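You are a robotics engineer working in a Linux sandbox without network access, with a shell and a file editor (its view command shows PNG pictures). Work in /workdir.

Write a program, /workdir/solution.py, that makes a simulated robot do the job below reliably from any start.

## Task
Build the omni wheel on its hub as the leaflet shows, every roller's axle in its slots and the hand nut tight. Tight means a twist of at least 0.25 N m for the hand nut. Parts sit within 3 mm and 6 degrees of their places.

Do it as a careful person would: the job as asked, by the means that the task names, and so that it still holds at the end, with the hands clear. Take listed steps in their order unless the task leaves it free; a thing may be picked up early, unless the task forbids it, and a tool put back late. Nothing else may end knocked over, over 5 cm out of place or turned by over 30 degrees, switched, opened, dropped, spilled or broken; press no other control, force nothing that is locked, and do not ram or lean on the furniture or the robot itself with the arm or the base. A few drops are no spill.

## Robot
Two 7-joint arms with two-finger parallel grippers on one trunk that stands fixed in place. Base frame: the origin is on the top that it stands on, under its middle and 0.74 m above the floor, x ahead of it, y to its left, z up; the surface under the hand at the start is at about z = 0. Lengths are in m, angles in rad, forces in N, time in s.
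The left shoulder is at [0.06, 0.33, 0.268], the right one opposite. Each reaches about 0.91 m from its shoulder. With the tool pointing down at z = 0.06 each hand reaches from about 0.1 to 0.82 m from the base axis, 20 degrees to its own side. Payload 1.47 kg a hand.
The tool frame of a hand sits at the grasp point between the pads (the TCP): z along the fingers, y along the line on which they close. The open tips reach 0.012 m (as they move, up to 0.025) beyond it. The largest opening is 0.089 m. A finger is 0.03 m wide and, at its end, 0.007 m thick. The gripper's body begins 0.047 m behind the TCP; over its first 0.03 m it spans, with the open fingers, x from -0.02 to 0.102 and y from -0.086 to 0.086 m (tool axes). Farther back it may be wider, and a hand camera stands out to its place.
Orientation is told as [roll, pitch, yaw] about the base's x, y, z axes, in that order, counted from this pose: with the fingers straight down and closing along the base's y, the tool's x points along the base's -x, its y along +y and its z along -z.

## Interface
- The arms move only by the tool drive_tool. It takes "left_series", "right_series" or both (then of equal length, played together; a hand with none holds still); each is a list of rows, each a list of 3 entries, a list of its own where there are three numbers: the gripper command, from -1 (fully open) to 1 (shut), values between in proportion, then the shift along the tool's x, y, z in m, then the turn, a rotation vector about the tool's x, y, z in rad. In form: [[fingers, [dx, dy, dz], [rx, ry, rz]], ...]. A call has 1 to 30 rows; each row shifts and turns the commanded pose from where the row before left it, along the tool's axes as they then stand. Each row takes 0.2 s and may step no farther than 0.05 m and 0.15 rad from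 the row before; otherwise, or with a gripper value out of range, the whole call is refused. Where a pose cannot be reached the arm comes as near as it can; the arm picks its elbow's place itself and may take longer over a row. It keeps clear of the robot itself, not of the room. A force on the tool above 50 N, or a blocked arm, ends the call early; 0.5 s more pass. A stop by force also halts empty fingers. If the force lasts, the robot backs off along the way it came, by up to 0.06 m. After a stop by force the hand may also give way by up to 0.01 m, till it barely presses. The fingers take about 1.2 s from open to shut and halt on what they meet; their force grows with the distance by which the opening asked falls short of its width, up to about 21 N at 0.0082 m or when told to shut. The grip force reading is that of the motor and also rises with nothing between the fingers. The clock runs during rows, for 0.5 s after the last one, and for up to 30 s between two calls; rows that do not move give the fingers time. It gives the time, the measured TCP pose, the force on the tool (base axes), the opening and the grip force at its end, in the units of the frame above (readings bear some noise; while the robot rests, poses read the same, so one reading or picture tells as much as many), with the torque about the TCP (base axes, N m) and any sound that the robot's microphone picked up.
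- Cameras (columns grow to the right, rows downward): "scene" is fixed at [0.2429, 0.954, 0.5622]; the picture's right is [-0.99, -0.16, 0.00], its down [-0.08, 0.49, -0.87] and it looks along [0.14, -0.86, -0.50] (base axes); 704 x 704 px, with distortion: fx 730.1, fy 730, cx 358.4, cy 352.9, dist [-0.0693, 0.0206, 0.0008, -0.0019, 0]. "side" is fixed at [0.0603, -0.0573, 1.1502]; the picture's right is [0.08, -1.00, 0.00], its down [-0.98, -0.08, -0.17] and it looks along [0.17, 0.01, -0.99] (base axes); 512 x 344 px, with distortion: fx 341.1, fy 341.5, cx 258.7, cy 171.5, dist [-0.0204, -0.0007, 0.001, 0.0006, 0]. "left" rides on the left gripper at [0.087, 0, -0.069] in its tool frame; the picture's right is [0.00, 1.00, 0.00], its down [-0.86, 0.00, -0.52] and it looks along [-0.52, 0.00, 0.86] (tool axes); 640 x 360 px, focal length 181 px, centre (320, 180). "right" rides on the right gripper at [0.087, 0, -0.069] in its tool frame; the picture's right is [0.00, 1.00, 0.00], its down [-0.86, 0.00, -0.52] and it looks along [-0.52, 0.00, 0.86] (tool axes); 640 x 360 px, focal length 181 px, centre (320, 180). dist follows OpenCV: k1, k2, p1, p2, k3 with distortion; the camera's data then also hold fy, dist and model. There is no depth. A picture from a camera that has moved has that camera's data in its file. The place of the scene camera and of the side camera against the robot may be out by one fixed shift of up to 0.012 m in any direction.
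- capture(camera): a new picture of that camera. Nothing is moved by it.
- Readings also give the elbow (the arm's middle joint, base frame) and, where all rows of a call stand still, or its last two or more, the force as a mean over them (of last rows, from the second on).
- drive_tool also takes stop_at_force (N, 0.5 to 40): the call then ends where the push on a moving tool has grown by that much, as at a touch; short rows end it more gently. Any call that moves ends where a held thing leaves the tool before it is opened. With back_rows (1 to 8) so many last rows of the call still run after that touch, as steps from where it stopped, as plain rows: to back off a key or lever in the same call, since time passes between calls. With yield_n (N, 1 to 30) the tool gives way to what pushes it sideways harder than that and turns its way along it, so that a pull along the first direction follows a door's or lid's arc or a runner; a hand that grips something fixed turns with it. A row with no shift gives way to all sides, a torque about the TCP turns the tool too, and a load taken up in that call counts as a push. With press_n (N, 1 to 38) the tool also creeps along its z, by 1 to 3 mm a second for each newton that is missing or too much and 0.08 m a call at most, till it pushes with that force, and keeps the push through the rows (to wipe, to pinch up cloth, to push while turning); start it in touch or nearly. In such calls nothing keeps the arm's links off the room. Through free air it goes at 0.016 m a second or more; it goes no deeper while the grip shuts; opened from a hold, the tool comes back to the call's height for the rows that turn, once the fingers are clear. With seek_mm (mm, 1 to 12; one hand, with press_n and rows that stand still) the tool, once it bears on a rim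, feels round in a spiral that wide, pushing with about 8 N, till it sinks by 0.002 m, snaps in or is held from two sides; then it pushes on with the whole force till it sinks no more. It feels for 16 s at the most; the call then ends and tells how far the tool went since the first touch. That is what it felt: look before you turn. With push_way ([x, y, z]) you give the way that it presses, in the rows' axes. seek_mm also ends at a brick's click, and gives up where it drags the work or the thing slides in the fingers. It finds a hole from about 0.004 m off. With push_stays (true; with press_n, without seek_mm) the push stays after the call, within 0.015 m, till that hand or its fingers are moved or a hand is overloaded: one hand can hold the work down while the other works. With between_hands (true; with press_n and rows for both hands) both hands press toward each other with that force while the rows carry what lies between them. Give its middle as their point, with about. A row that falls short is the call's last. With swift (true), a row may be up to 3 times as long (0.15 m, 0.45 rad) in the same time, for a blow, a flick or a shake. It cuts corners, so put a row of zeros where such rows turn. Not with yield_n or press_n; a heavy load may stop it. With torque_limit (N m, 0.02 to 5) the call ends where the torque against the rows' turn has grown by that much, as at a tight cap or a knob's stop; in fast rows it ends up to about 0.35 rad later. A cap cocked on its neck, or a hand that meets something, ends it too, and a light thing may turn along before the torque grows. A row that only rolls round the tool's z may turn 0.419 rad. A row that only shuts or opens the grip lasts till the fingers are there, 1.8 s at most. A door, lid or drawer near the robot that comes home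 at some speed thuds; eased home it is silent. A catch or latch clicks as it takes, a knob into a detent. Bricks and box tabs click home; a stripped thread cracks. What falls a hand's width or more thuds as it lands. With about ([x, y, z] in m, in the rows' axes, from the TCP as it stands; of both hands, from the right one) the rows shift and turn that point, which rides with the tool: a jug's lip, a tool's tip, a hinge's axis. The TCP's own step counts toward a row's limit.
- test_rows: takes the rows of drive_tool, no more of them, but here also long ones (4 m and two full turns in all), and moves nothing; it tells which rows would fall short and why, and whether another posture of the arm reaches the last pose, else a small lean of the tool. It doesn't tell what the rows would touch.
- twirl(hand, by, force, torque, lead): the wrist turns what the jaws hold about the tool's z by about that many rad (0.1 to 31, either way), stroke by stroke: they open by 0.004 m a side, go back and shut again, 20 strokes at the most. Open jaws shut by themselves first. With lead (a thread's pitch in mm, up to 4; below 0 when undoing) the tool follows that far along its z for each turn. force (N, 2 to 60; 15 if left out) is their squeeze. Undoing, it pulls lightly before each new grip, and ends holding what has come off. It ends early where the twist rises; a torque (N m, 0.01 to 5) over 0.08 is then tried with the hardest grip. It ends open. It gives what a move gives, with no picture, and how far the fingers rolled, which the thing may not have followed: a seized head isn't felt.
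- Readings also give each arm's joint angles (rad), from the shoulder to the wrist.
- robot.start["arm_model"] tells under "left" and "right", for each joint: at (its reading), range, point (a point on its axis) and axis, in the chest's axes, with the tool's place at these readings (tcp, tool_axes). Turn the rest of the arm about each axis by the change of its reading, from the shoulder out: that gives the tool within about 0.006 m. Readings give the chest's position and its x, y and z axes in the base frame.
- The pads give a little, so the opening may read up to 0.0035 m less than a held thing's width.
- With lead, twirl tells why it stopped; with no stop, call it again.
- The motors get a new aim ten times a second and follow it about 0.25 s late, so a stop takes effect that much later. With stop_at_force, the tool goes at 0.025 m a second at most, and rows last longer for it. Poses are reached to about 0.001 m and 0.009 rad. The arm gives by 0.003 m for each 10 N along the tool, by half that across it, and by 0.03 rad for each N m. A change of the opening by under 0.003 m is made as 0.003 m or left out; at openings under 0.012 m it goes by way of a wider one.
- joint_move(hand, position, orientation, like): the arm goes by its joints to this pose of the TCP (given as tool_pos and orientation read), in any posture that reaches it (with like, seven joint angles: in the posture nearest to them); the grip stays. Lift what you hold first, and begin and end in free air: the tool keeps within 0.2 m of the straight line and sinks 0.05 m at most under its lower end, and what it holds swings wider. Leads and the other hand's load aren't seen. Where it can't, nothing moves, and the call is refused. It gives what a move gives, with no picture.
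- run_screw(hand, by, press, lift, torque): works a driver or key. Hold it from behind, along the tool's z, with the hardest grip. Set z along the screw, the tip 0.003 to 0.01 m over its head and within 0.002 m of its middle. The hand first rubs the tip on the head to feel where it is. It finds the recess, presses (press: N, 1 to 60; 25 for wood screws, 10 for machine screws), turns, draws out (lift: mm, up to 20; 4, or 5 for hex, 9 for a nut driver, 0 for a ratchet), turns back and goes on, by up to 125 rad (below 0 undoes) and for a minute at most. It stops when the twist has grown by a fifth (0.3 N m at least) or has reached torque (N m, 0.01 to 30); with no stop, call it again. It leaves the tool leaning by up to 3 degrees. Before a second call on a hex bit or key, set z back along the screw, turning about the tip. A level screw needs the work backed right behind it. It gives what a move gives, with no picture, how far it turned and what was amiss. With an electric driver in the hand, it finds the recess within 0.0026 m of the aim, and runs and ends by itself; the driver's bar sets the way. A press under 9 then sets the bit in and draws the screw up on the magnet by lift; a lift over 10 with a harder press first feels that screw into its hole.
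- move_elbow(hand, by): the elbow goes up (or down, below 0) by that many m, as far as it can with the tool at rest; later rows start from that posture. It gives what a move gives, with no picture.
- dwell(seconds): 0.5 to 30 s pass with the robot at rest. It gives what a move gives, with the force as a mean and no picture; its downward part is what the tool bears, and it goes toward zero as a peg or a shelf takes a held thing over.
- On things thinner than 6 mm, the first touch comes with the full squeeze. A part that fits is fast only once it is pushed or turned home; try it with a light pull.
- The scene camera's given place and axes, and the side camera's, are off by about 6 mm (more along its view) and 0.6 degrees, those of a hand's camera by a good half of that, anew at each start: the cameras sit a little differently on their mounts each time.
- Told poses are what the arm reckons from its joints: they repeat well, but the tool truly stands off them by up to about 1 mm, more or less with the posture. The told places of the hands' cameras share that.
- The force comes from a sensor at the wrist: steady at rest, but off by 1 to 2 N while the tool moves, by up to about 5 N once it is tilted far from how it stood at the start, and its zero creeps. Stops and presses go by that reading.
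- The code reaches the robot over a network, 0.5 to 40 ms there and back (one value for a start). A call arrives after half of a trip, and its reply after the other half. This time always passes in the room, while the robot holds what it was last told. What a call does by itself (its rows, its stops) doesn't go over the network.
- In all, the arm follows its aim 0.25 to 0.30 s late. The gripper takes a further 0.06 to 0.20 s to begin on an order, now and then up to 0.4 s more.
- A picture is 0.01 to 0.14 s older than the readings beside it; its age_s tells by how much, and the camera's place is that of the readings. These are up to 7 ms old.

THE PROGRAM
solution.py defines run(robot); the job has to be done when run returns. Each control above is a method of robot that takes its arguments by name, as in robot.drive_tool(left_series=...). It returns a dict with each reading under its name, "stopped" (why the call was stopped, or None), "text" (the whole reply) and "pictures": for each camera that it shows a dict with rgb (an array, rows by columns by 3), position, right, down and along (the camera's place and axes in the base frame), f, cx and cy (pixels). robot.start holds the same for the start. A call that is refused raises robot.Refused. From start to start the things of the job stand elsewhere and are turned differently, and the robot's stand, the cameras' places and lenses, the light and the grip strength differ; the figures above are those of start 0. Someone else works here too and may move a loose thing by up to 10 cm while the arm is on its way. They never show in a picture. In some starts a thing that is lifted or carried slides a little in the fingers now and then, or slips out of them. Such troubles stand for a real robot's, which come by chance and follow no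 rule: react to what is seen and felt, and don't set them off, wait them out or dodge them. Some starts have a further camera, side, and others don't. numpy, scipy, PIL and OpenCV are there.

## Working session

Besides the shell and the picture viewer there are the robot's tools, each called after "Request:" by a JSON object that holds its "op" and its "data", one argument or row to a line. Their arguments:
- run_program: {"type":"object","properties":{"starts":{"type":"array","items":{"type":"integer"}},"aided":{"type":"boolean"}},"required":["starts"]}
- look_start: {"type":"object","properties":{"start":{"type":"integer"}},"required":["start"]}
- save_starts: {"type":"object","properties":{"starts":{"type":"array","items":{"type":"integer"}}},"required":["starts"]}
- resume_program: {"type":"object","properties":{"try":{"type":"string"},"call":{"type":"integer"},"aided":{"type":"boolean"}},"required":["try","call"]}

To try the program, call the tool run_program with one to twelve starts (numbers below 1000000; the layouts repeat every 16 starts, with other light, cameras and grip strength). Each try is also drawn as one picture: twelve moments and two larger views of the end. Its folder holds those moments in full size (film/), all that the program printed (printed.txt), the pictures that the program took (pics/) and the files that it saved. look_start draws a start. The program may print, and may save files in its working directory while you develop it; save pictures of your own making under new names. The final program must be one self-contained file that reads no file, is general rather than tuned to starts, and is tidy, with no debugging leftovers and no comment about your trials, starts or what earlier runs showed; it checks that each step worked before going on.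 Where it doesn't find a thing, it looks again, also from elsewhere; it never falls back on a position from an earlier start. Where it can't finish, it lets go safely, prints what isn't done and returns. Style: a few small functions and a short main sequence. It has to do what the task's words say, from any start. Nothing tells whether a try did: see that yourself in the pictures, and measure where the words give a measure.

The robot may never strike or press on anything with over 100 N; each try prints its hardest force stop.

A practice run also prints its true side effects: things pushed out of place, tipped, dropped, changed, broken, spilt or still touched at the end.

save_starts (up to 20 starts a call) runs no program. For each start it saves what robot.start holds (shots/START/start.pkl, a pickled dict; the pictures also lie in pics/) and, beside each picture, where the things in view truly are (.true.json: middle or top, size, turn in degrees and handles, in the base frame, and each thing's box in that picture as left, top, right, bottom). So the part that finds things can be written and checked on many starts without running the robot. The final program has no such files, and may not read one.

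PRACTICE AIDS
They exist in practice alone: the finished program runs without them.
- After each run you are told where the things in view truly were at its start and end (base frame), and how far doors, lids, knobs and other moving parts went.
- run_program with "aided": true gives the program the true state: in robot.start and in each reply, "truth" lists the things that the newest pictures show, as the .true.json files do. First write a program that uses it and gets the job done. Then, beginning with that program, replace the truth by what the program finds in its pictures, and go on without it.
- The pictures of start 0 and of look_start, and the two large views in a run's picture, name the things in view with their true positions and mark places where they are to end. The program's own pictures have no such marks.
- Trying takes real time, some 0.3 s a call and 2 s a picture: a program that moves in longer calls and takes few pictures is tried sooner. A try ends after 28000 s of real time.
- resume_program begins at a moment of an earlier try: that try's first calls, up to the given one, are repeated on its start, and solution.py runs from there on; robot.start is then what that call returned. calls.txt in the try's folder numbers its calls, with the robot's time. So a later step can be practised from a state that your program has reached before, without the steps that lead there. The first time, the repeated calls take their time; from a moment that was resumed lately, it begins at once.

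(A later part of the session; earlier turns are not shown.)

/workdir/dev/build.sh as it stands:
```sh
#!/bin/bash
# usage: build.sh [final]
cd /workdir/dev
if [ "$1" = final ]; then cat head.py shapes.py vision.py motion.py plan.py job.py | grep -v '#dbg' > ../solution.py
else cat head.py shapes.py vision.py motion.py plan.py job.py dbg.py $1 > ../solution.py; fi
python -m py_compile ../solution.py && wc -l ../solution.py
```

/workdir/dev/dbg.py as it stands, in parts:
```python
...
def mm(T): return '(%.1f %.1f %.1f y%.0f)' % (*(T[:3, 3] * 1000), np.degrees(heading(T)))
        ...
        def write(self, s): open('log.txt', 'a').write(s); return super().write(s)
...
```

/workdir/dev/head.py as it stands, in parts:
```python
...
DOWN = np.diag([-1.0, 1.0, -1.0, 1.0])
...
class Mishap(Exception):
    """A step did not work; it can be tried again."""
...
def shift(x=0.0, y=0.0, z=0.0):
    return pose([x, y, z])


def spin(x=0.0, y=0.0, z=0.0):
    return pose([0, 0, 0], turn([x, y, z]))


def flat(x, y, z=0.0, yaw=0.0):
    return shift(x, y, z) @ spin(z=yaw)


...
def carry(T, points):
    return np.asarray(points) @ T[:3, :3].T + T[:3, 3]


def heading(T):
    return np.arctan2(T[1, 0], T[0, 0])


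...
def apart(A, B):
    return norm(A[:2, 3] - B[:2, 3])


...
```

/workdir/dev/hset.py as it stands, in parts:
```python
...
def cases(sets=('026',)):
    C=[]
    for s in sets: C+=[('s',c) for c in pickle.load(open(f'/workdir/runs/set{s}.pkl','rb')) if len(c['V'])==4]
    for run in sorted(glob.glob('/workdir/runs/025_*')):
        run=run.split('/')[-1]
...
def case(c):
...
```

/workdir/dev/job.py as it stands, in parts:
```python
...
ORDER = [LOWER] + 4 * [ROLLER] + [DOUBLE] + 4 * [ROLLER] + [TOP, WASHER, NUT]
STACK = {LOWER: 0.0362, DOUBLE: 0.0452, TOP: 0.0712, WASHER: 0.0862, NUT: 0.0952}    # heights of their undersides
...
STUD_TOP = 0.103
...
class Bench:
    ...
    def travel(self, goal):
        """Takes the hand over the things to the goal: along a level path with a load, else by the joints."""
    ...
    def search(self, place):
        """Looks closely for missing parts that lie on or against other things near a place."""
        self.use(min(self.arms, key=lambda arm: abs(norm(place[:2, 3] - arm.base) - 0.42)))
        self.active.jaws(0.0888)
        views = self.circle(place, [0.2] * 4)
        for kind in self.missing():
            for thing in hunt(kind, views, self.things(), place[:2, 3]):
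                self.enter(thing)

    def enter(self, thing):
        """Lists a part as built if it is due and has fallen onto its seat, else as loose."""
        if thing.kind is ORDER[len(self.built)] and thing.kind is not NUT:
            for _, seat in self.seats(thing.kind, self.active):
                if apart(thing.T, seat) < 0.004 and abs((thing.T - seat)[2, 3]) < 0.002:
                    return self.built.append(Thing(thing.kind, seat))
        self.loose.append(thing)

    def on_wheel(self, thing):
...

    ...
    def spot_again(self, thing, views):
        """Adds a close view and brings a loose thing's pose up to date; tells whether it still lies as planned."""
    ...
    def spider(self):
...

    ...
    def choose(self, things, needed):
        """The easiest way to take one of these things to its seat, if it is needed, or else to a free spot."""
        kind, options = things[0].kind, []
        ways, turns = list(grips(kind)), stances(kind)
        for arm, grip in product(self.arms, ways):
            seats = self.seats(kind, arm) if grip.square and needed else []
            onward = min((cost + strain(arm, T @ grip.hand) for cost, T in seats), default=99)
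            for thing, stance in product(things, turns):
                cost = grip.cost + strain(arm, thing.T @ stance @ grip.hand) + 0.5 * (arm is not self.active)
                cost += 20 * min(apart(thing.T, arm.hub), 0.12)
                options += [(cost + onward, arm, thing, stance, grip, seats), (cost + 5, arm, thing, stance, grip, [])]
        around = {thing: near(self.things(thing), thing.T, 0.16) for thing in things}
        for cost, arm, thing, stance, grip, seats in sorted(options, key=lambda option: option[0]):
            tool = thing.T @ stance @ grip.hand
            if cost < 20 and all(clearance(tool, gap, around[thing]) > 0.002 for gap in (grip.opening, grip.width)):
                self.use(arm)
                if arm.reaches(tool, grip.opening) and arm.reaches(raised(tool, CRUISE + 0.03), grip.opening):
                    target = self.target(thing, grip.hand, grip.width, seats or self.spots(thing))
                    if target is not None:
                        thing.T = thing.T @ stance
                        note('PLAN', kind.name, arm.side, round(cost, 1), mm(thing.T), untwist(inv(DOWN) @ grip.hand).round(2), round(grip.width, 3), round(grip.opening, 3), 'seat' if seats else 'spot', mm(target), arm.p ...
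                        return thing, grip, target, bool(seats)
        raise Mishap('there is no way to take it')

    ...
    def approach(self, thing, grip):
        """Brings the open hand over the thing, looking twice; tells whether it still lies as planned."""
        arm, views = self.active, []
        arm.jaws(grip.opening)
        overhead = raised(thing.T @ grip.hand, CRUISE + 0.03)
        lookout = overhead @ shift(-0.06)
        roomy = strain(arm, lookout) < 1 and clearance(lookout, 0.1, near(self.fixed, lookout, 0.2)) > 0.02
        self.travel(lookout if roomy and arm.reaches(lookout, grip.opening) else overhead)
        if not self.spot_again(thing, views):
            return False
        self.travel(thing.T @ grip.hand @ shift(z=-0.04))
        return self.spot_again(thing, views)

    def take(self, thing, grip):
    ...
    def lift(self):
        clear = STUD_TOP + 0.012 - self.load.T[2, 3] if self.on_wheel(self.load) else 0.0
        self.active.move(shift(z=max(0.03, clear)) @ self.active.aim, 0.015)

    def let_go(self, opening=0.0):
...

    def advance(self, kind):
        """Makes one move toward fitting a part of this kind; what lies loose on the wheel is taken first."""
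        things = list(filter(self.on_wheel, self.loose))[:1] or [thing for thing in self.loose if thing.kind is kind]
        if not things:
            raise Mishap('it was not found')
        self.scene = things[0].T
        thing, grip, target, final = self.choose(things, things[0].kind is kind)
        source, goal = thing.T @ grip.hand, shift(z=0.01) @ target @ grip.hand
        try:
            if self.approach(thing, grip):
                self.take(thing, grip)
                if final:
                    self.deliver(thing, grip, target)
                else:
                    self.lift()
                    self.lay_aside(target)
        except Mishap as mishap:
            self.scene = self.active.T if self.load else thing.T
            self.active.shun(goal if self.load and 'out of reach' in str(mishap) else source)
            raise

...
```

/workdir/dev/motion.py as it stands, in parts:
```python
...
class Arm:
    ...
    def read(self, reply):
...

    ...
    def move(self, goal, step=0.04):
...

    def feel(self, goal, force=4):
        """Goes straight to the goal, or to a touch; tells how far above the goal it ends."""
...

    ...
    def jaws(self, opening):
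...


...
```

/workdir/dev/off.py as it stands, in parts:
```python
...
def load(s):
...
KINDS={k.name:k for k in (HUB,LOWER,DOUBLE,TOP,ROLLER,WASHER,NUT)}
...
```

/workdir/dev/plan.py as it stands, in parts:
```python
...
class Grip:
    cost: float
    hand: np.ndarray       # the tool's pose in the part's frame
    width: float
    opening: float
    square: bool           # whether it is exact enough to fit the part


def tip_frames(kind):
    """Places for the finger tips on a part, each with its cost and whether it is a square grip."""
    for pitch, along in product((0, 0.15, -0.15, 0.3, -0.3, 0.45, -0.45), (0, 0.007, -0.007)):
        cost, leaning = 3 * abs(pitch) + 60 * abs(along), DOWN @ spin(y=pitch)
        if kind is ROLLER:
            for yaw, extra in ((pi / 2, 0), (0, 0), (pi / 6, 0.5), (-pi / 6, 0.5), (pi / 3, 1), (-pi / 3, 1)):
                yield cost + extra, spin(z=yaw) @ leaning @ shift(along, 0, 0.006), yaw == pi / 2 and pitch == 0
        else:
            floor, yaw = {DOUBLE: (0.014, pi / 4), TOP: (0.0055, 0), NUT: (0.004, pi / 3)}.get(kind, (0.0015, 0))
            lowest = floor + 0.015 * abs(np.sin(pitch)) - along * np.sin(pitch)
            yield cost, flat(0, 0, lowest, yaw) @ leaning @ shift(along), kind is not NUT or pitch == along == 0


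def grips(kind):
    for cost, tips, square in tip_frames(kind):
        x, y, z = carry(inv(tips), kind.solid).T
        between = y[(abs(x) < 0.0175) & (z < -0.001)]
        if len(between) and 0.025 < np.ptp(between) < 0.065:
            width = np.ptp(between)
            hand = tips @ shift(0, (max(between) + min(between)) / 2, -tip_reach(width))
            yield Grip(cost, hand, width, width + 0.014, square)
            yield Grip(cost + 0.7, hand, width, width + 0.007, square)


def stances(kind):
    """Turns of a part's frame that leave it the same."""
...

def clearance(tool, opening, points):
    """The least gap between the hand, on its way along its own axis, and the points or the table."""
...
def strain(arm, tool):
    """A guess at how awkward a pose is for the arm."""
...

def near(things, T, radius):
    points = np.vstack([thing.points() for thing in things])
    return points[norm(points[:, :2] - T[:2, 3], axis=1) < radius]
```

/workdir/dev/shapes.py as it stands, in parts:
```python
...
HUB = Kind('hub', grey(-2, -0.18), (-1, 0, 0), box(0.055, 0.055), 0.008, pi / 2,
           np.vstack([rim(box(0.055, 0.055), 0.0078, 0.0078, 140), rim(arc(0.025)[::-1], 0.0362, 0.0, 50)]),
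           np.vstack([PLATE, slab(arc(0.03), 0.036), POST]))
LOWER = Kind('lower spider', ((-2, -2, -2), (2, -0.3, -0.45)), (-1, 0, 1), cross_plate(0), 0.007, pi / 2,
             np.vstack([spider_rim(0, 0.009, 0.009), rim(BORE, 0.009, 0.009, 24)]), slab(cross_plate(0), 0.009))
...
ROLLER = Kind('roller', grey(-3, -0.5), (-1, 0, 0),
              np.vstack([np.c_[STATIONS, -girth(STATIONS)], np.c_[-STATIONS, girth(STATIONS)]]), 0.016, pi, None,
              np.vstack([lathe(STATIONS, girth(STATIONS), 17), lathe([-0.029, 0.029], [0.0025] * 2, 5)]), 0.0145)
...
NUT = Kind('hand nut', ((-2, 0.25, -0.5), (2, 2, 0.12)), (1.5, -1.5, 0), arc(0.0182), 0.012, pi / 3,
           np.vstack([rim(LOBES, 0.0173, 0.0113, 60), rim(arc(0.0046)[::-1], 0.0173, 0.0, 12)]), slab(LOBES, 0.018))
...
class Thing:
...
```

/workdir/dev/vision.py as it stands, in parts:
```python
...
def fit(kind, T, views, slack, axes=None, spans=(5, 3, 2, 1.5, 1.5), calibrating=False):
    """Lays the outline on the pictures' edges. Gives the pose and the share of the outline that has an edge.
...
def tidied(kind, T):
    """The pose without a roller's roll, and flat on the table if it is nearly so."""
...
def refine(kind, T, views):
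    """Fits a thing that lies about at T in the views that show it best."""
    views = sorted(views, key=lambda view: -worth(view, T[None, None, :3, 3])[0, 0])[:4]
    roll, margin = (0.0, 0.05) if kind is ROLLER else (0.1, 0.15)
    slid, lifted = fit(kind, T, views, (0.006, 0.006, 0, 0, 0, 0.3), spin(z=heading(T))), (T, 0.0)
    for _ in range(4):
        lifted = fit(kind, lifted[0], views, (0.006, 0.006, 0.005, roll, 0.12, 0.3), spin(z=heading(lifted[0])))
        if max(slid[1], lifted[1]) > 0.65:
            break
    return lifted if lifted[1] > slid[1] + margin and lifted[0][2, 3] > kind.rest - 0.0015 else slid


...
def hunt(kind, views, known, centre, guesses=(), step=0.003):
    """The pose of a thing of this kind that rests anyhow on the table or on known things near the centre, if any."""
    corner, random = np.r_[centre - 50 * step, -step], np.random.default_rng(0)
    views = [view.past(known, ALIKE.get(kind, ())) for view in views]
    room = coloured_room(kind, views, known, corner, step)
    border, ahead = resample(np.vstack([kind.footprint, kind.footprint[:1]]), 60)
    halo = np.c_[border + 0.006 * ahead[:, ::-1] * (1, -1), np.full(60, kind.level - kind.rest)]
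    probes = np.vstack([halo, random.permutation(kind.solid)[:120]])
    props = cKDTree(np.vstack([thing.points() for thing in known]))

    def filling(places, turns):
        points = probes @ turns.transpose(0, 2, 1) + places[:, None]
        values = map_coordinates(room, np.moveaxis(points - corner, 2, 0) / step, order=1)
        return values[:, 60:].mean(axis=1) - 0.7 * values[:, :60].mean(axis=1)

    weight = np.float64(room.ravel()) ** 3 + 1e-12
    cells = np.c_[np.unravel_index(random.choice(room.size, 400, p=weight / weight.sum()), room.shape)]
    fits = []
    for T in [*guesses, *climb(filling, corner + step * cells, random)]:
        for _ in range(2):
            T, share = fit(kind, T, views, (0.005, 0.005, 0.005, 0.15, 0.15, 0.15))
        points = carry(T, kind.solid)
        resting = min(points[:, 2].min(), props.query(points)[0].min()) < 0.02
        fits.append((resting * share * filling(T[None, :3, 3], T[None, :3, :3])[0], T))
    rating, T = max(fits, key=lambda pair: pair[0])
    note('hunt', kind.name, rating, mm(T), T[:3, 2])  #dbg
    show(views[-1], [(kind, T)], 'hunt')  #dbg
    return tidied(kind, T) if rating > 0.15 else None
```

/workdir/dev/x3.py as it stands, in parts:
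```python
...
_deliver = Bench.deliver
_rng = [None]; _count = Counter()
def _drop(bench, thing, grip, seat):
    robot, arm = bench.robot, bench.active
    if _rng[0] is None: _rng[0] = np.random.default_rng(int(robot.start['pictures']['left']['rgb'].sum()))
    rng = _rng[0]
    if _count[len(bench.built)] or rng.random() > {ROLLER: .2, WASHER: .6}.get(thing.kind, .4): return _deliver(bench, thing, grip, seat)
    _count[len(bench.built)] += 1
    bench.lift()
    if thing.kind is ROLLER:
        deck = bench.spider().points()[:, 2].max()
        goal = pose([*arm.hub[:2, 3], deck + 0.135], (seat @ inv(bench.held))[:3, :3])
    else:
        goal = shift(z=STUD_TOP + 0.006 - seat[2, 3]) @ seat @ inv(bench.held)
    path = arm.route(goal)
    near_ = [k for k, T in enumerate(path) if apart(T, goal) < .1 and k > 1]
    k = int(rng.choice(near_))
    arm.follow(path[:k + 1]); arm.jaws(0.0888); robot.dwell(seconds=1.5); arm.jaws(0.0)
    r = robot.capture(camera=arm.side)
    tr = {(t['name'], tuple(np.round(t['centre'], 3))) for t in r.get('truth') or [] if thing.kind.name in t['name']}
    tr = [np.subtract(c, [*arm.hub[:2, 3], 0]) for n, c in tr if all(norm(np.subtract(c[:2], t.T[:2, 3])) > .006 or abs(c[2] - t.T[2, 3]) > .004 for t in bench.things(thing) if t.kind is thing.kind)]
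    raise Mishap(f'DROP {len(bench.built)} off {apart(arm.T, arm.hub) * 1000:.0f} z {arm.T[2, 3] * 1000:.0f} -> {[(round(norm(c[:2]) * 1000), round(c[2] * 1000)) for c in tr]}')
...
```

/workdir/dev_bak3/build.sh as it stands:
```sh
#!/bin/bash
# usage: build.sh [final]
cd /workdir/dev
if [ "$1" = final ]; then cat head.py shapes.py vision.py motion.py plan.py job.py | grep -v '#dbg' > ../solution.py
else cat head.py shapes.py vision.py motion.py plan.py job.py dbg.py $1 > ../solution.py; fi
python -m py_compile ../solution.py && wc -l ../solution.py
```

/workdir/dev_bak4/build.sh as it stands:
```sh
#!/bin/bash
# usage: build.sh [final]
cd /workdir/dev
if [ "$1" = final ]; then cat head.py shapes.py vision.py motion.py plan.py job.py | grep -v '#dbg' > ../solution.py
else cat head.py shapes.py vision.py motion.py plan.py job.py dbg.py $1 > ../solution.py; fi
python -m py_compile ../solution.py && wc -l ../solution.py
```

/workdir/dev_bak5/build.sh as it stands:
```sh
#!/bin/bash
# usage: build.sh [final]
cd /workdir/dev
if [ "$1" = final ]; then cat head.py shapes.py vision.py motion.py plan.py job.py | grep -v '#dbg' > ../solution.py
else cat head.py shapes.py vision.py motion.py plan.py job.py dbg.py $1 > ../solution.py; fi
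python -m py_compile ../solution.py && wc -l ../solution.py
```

```bash
cd /workdir && python - <<'E'
def edit(f,*pairs):
    s=open(f).read()
    for a,b in pairs:
        assert s.count(a)==1,(a,s.count(a))
        s=s.replace(a,b)
    open(f,'w').write(s)
edit('dev/vision.py',
("resting = min(points[:, 2].min(), props.query(points)[0].min()) < 0.02","resting = T[2, 3] > kind.rest - 0.005 and min(points[:, 2].min(), props.query(points)[0].min()) < 0.02"),
("""    slid, lifted = fit(kind, T, views, (0.006, 0.006, 0, 0, 0, 0.3), spin(z=heading(T))), (T, 0.0)
""","""    slide = lambda T: fit(kind, T, views, (0.006, 0.006, 0, 0, 0, 0.3), spin(z=heading(T)))
    slid, lifted = slide(T), (T, 0.0)
"""),
("return lifted if lifted[1] > slid[1] + margin and lifted[0][2, 3] > kind.rest - 0.0015 else slid","return slide(tidied(kind, lifted[0])) if lifted[1] > slid[1] + margin else slid"))
edit('dev/plan.py',
("""                yield cost + extra, spin(z=yaw) @ leaning @ shift(along, 0, 0.006), yaw == pi / 2 and pitch == 0
""","""                yield cost + extra, spin(z=yaw) @ leaning @ shift(along, 0, 0.006), yaw == pi / 2 and pitch == 0
                if not extra:
                    yield cost + 1, spin(z=yaw) @ leaning @ shift(1.5 * along, 0, 0.003), False
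"""),
("""        between = y[(abs(x) < 0.0175) & (z < -0.001)]
        if len(between) and 0.025 < np.ptp(between) < 0.065:
""","""        between, deep = y[(abs(x) < 0.0175) & (z < -0.001)], y[(abs(x) < 0.014) & (z < -0.0025)]
        if len(deep) and 0.025 < np.ptp(between) < min(0.065, np.ptp(deep) + 0.0005):
"""),
("""def near(things""","""def lies_on(upper, lower):
    \"\"\"Whether lifting the lower thing would take the upper one along.\"\"\"
    a, b = upper.points(), lower.points()
    distance, nearest = cKDTree(b[:, :2]).query(a[:, :2])
    rise = (a - b[nearest])[distance < 0.002, 2]
    return len(rise) > 0 and rise.mean() > 0.003


def near(things"""))
edit('dev/job.py',
("""            for thing in hunt(kind, views, self.things(), place[:2, 3]):
                self.enter(thing)

    def enter(self, thing):
        \"\"\"Lists a part as built if it is due and has fallen onto its seat, else as loose.\"\"\"
        if thing.kind is ORDER[len(self.built)] and thing.kind is not NUT:
            for _, seat in self.seats(thing.kind, self.active):
                if apart(thing.T, seat) < 0.004 and abs((thing.T - seat)[2, 3]) < 0.002:
                    return self.built.append(Thing(thing.kind, seat))
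        self.loose.append(thing)
""","""            due = kind is ORDER[len(self.built)] and kind is not NUT
            seats = [seat for _, seat in self.seats(kind, self.active)] if due else []
            T = hunt(kind, views, self.things(), place[:2, 3], seats)
            if T is not None:
                filled = [seat for seat in seats if apart(T, seat) < 0.004 and abs(T - seat)[2, 3] < 0.002]
                (self.built if filled else self.loose).append(Thing(kind, (filled or [T])[0]))
"""),
("""            if cost < 20 and all(clearance(tool, gap, around[thing]) > 0.002 for gap in (grip.opening, grip.width)):
""","""            if cost < 20 and grip.room(tool, around[thing]) > 0.002:
"""),
("""        if not self.spot_again(thing, views):
            return False
        self.travel(thing.T @ grip.hand @ shift(z=-0.04))
        return self.spot_again(thing, views)
""","""        around = near(self.things(thing), thing.T, 0.16)
        as_planned = lambda: self.spot_again(thing, views) and grip.room(thing.T @ grip.hand, around) > 0.0005
        if not as_planned():
            return False
        self.travel(thing.T @ grip.hand @ shift(z=-0.04))
        return as_planned()
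"""),
("""        clear = STUD_TOP + 0.012 - self.load.T[2, 3] if self.on_wheel(self.load) else 0.0
        self.active.move(shift(z=max(0.03, clear)) @ self.active.aim, 0.015)
""","""        \"\"\"Raises the gripped part: out from under the wheel's rim, or clear of the stud if it lies on the wheel.\"\"\"
        arm, points = self.active, self.load.points()
        overhang = 0.065 - norm(points[points[:, 2] < STACK[LOWER], :2] - arm.hub[:2, 3], axis=1).min(initial=1.0)
        if self.built and overhang > 0:
            arm.move(shift(*(self.load.T - arm.hub)[:2, 3] * overhang / apart(self.load.T, arm.hub), 0.002) @ arm.aim, 0.005)
        clear = STUD_TOP + 0.012 - self.load.T[2, 3] if self.on_wheel(self.load) else 0.0
        arm.move(shift(z=max(0.03, clear)) @ arm.aim, 0.015)
"""),
("""    def advance(self, kind):
        \"\"\"Makes one move toward fitting a part of this kind; what lies loose on the wheel is taken first.\"\"\"
        things = list(filter(self.on_wheel, self.loose))[:1] or [thing for thing in self.loose if thing.kind is kind]
        if not things:
            raise Mishap('it was not found')
        self.scene = things[0].T
""","""    def due(self, kind):
        \"\"\"The things of which one is taken next: the parts of this kind, or first what lies on them or on the wheel.\"\"\"
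        things = list(filter(self.on_wheel, self.loose))[:1] or [thing for thing in self.loose if thing.kind is kind]
        if not things:
            raise Mishap('it was not found')
        burdens = {thing: [other for other in self.loose if lies_on(other, thing) and other is not thing] for thing in things}
        return [thing for thing in things if not burdens[thing]] or burdens[things[0]][:1]

    def advance(self, kind):
        \"\"\"Makes one move toward fitting a part of this kind.\"\"\"
        things = self.due(kind)
        self.scene = things[0].T
"""))
edit('dev/plan.py',
("""    square: bool           # whether it is exact enough to fit the part
""","""    square: bool           # whether it is exact enough to fit the part

    def room(self, tool, points):
        return min(clearance(tool, gap, points) for gap in (self.opening, self.width))
"""))
E
cat > /tmp/g.py <<'E'
exec(open('/workdir/dev/hset.py').read())
exec(open('/workdir/dev/motion.py').read()); exec(open('/workdir/dev/plan.py').read())
for k in KINDS.values():
    if k is not HUB: G=list(grips(k)); print(k.name,len(G),sum(g.square for g in G))
want={('start18',62),('start19',48),('start20',72),('start24',22),('start20',29),('start17',62),('start20',87),('start18',26),('start21',30),('start25',59)}
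def best(thing,known):
    ar=near(known,thing.T,.16); O=[]
    for g in grips(thing.kind):
        for st in stances(thing.kind):
            tool=thing.T@st@g.hand
            if g.room(tool,ar)>.002: O.append((round(g.cost+1.5*norm(tool[:2,2]),2),round(norm(tool[:2,2]),2),round(g.width,3),g.square))
    return len(O),sorted(O)[:2]
for c in cases():
    if c[0]=='s' and (c[1]['run'][4:],c[1]['n']) in want or c[0]=='d' and (c[1][0][4:],c[1][1]) in (('start22',2),('start28',1)):
        name,kind,V,known,centre=case(c); T=hunt(kind,V,known,centre)
        print(name,mm(T),*best(Thing(kind,T),known))
r=Thing(ROLLER,flat(.4016,.0988,.0157,np.radians(7))); s=Thing(LOWER,flat(.4086,.1479,0,np.radians(81)))
print(lies_on(r,s),lies_on(s,r),best(r,[s]))
E
python /tmp/g.py | sed 's/np.float64//g'; grep -B12 -A3 'stopped in row 1 (right hand): the held' runs/026_start21/log.txt | grep -v '^test\|^find' | cut -c1-200
```

```text
lower spider 22 22
double spider 18 18
top spider 38 38
roller 232 6
washer 30 30
hand nut 42 2
026_start17/62 washer [(44, 83)] (340.2 -154.1 79.0 y128) 14 [((1.04), (0.11), (0.036), True), ((1.04), (0.11), (0.036), True)]
026_start18/26 double spider [(105, 36)] (384.3 93.8 24.5 y36) 72 [((0.62), (0.42), (0.058), True), ((0.62), (0.42), (0.058), True)]
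026_start18/62 roller [(84, 23)] (308.5 -31.5 23.4 y94) 454 [((1.1), (0.74), (0.029), False), ((1.11), (0.74), (0.029), False)]
026_start19/48 roller slip (274.5 231.7 101.2 y41) 1070 [((0.85), (0.57), (0.029), False), ((0.85), (0.57), (0.029), False)]
026_start20/29 roller [(118, 15), (198, 15)] (357.0 -271.2 23.0 y25) 610 [((0.01), (0.01), (0.029), False), ((0.01), (0.01), (0.029), False)]
026_start20/72 roller [(35, 94)] (273.5 32.3 94.5 y142) 636 [((0.95), (0.63), (0.029), False), ((0.95), (0.63), (0.029), False)]
026_start20/87 washer [(84, 5)] (165.6 21.8 0.0 y-40) 0 []
026_start21/30 double spider [(107, 40)] (392.9 76.0 29.0 y59) 70 [((0.73), (0.48), (0.058), True), ((0.73), (0.48), (0.058), True)]
026_start24/22 roller None (199.9 97.1 33.4 y-61) 0 []
026_start25/59 hand nut [(98, 9)] (373.6 -6.8 0.0 y20) 56 [((0.0), (0.0), (0.035), True), ((0.42), (0.0), (0.035), False)]
025_start22/2 roller [(34, 69)] (240.9 134.0 69.7 y95) 290 [((1.15), (0.46), (0.029), False), ((1.15), (0.46), (0.029), False)]
025_start28/1 roller [(46, 58)] (262.9 182.8 58.7 y105) 80 [((1.62), (0.14), (0.058), False), ((1.62), (0.14), (0.058), False)]
True False (436, [((0.22), (0.15), (0.029), False), ((0.22), (0.15), (0.029), False)])
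stopped stopped in row 25 (left hand): the force on the tool changed by as much as was asked; the commanded pose now l (295.7 49.9 95.7 y-180) [-0.8, 1.0, 0.6] 0.03
PLAN roller right 3.7 (220.9 -307.5 15.5 y142) [ 0.    0.   -0.02  0.    0.   -1.57] 0.058 0.072 seat (329.0 16.0 68.2 y45) [ 0.17  0.17  0.03  2.4  -0.32  0.21  0.  ] [ 0.44  0.91  0.08  4.84 -0.    
again (221.1 -308.2 15.5 y144) [-0.5   0.41 -0.18 -0.66  7.34 18.15] 1.0
again (220.7 -308.0 15.5 y145) [ 0.37  0.06 -0.01 -0.64  7.14 17.67] 0.8683
grasp 0.058 0.058 (223.4 -302.9 29.8 y54) [-0.31  0.1  -0.13]
stopped stopped in row 1 (right hand): the held thing left the tool; the commanded pose is now the measured one (224.0 -301.4 62.8 y54) [0.3, 0.2, -0.9] 0.0224
roller: stopped in row 1 (right hand): the held thing left the tool; the commanded pose is now the measured one
```

```bash
cd /workdir && python - <<'E'
s=open('dev/x3.py').read()
s=s.replace("""    rng = _rng[0]
""","""    rng = _rng[0]
    if len(bench.built) == 2 and not _count['tip'] and rng.random() < .35:
        _count['tip'] = 1; _deliver(bench, thing, grip, seat)
        tools = [bench.spider().T @ spin(z=pi / 4 + k * pi / 2) @ shift(.052, 0, .009 + .0244) @ spin(z=y) @ DOWN for k in range(4) for y in (0, pi)]
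        tool = min(tools, key=lambda T: strain(arm, T) + 9 * (carry(T, [.1, 0, 0]) - T[:3, 3]) @ (arm.hub - T)[:3, 3] * 100)
        arm.jaws(0.0); bench.travel(shift(z=.03) @ tool); left = arm.feel(shift(z=-.012) @ tool, 5); arm.move(shift(z=.06) @ tool)
        print('TIP', round(left * 1000 - 12), [(t['name'][:6], t['centre'][2]) for t in robot.capture(camera=arm.side)['truth'] if norm(np.subtract(t['centre'][:2], arm.hub[:2, 3])) < .06])
        return
""")
s=s.replace("apart(T, goal) < .1 and","apart(T, goal) < .07 and")
open('dev/x3.py','w').write(s)
E
dev/build.sh x3.py
```

```text
1273 ../solution.py
```

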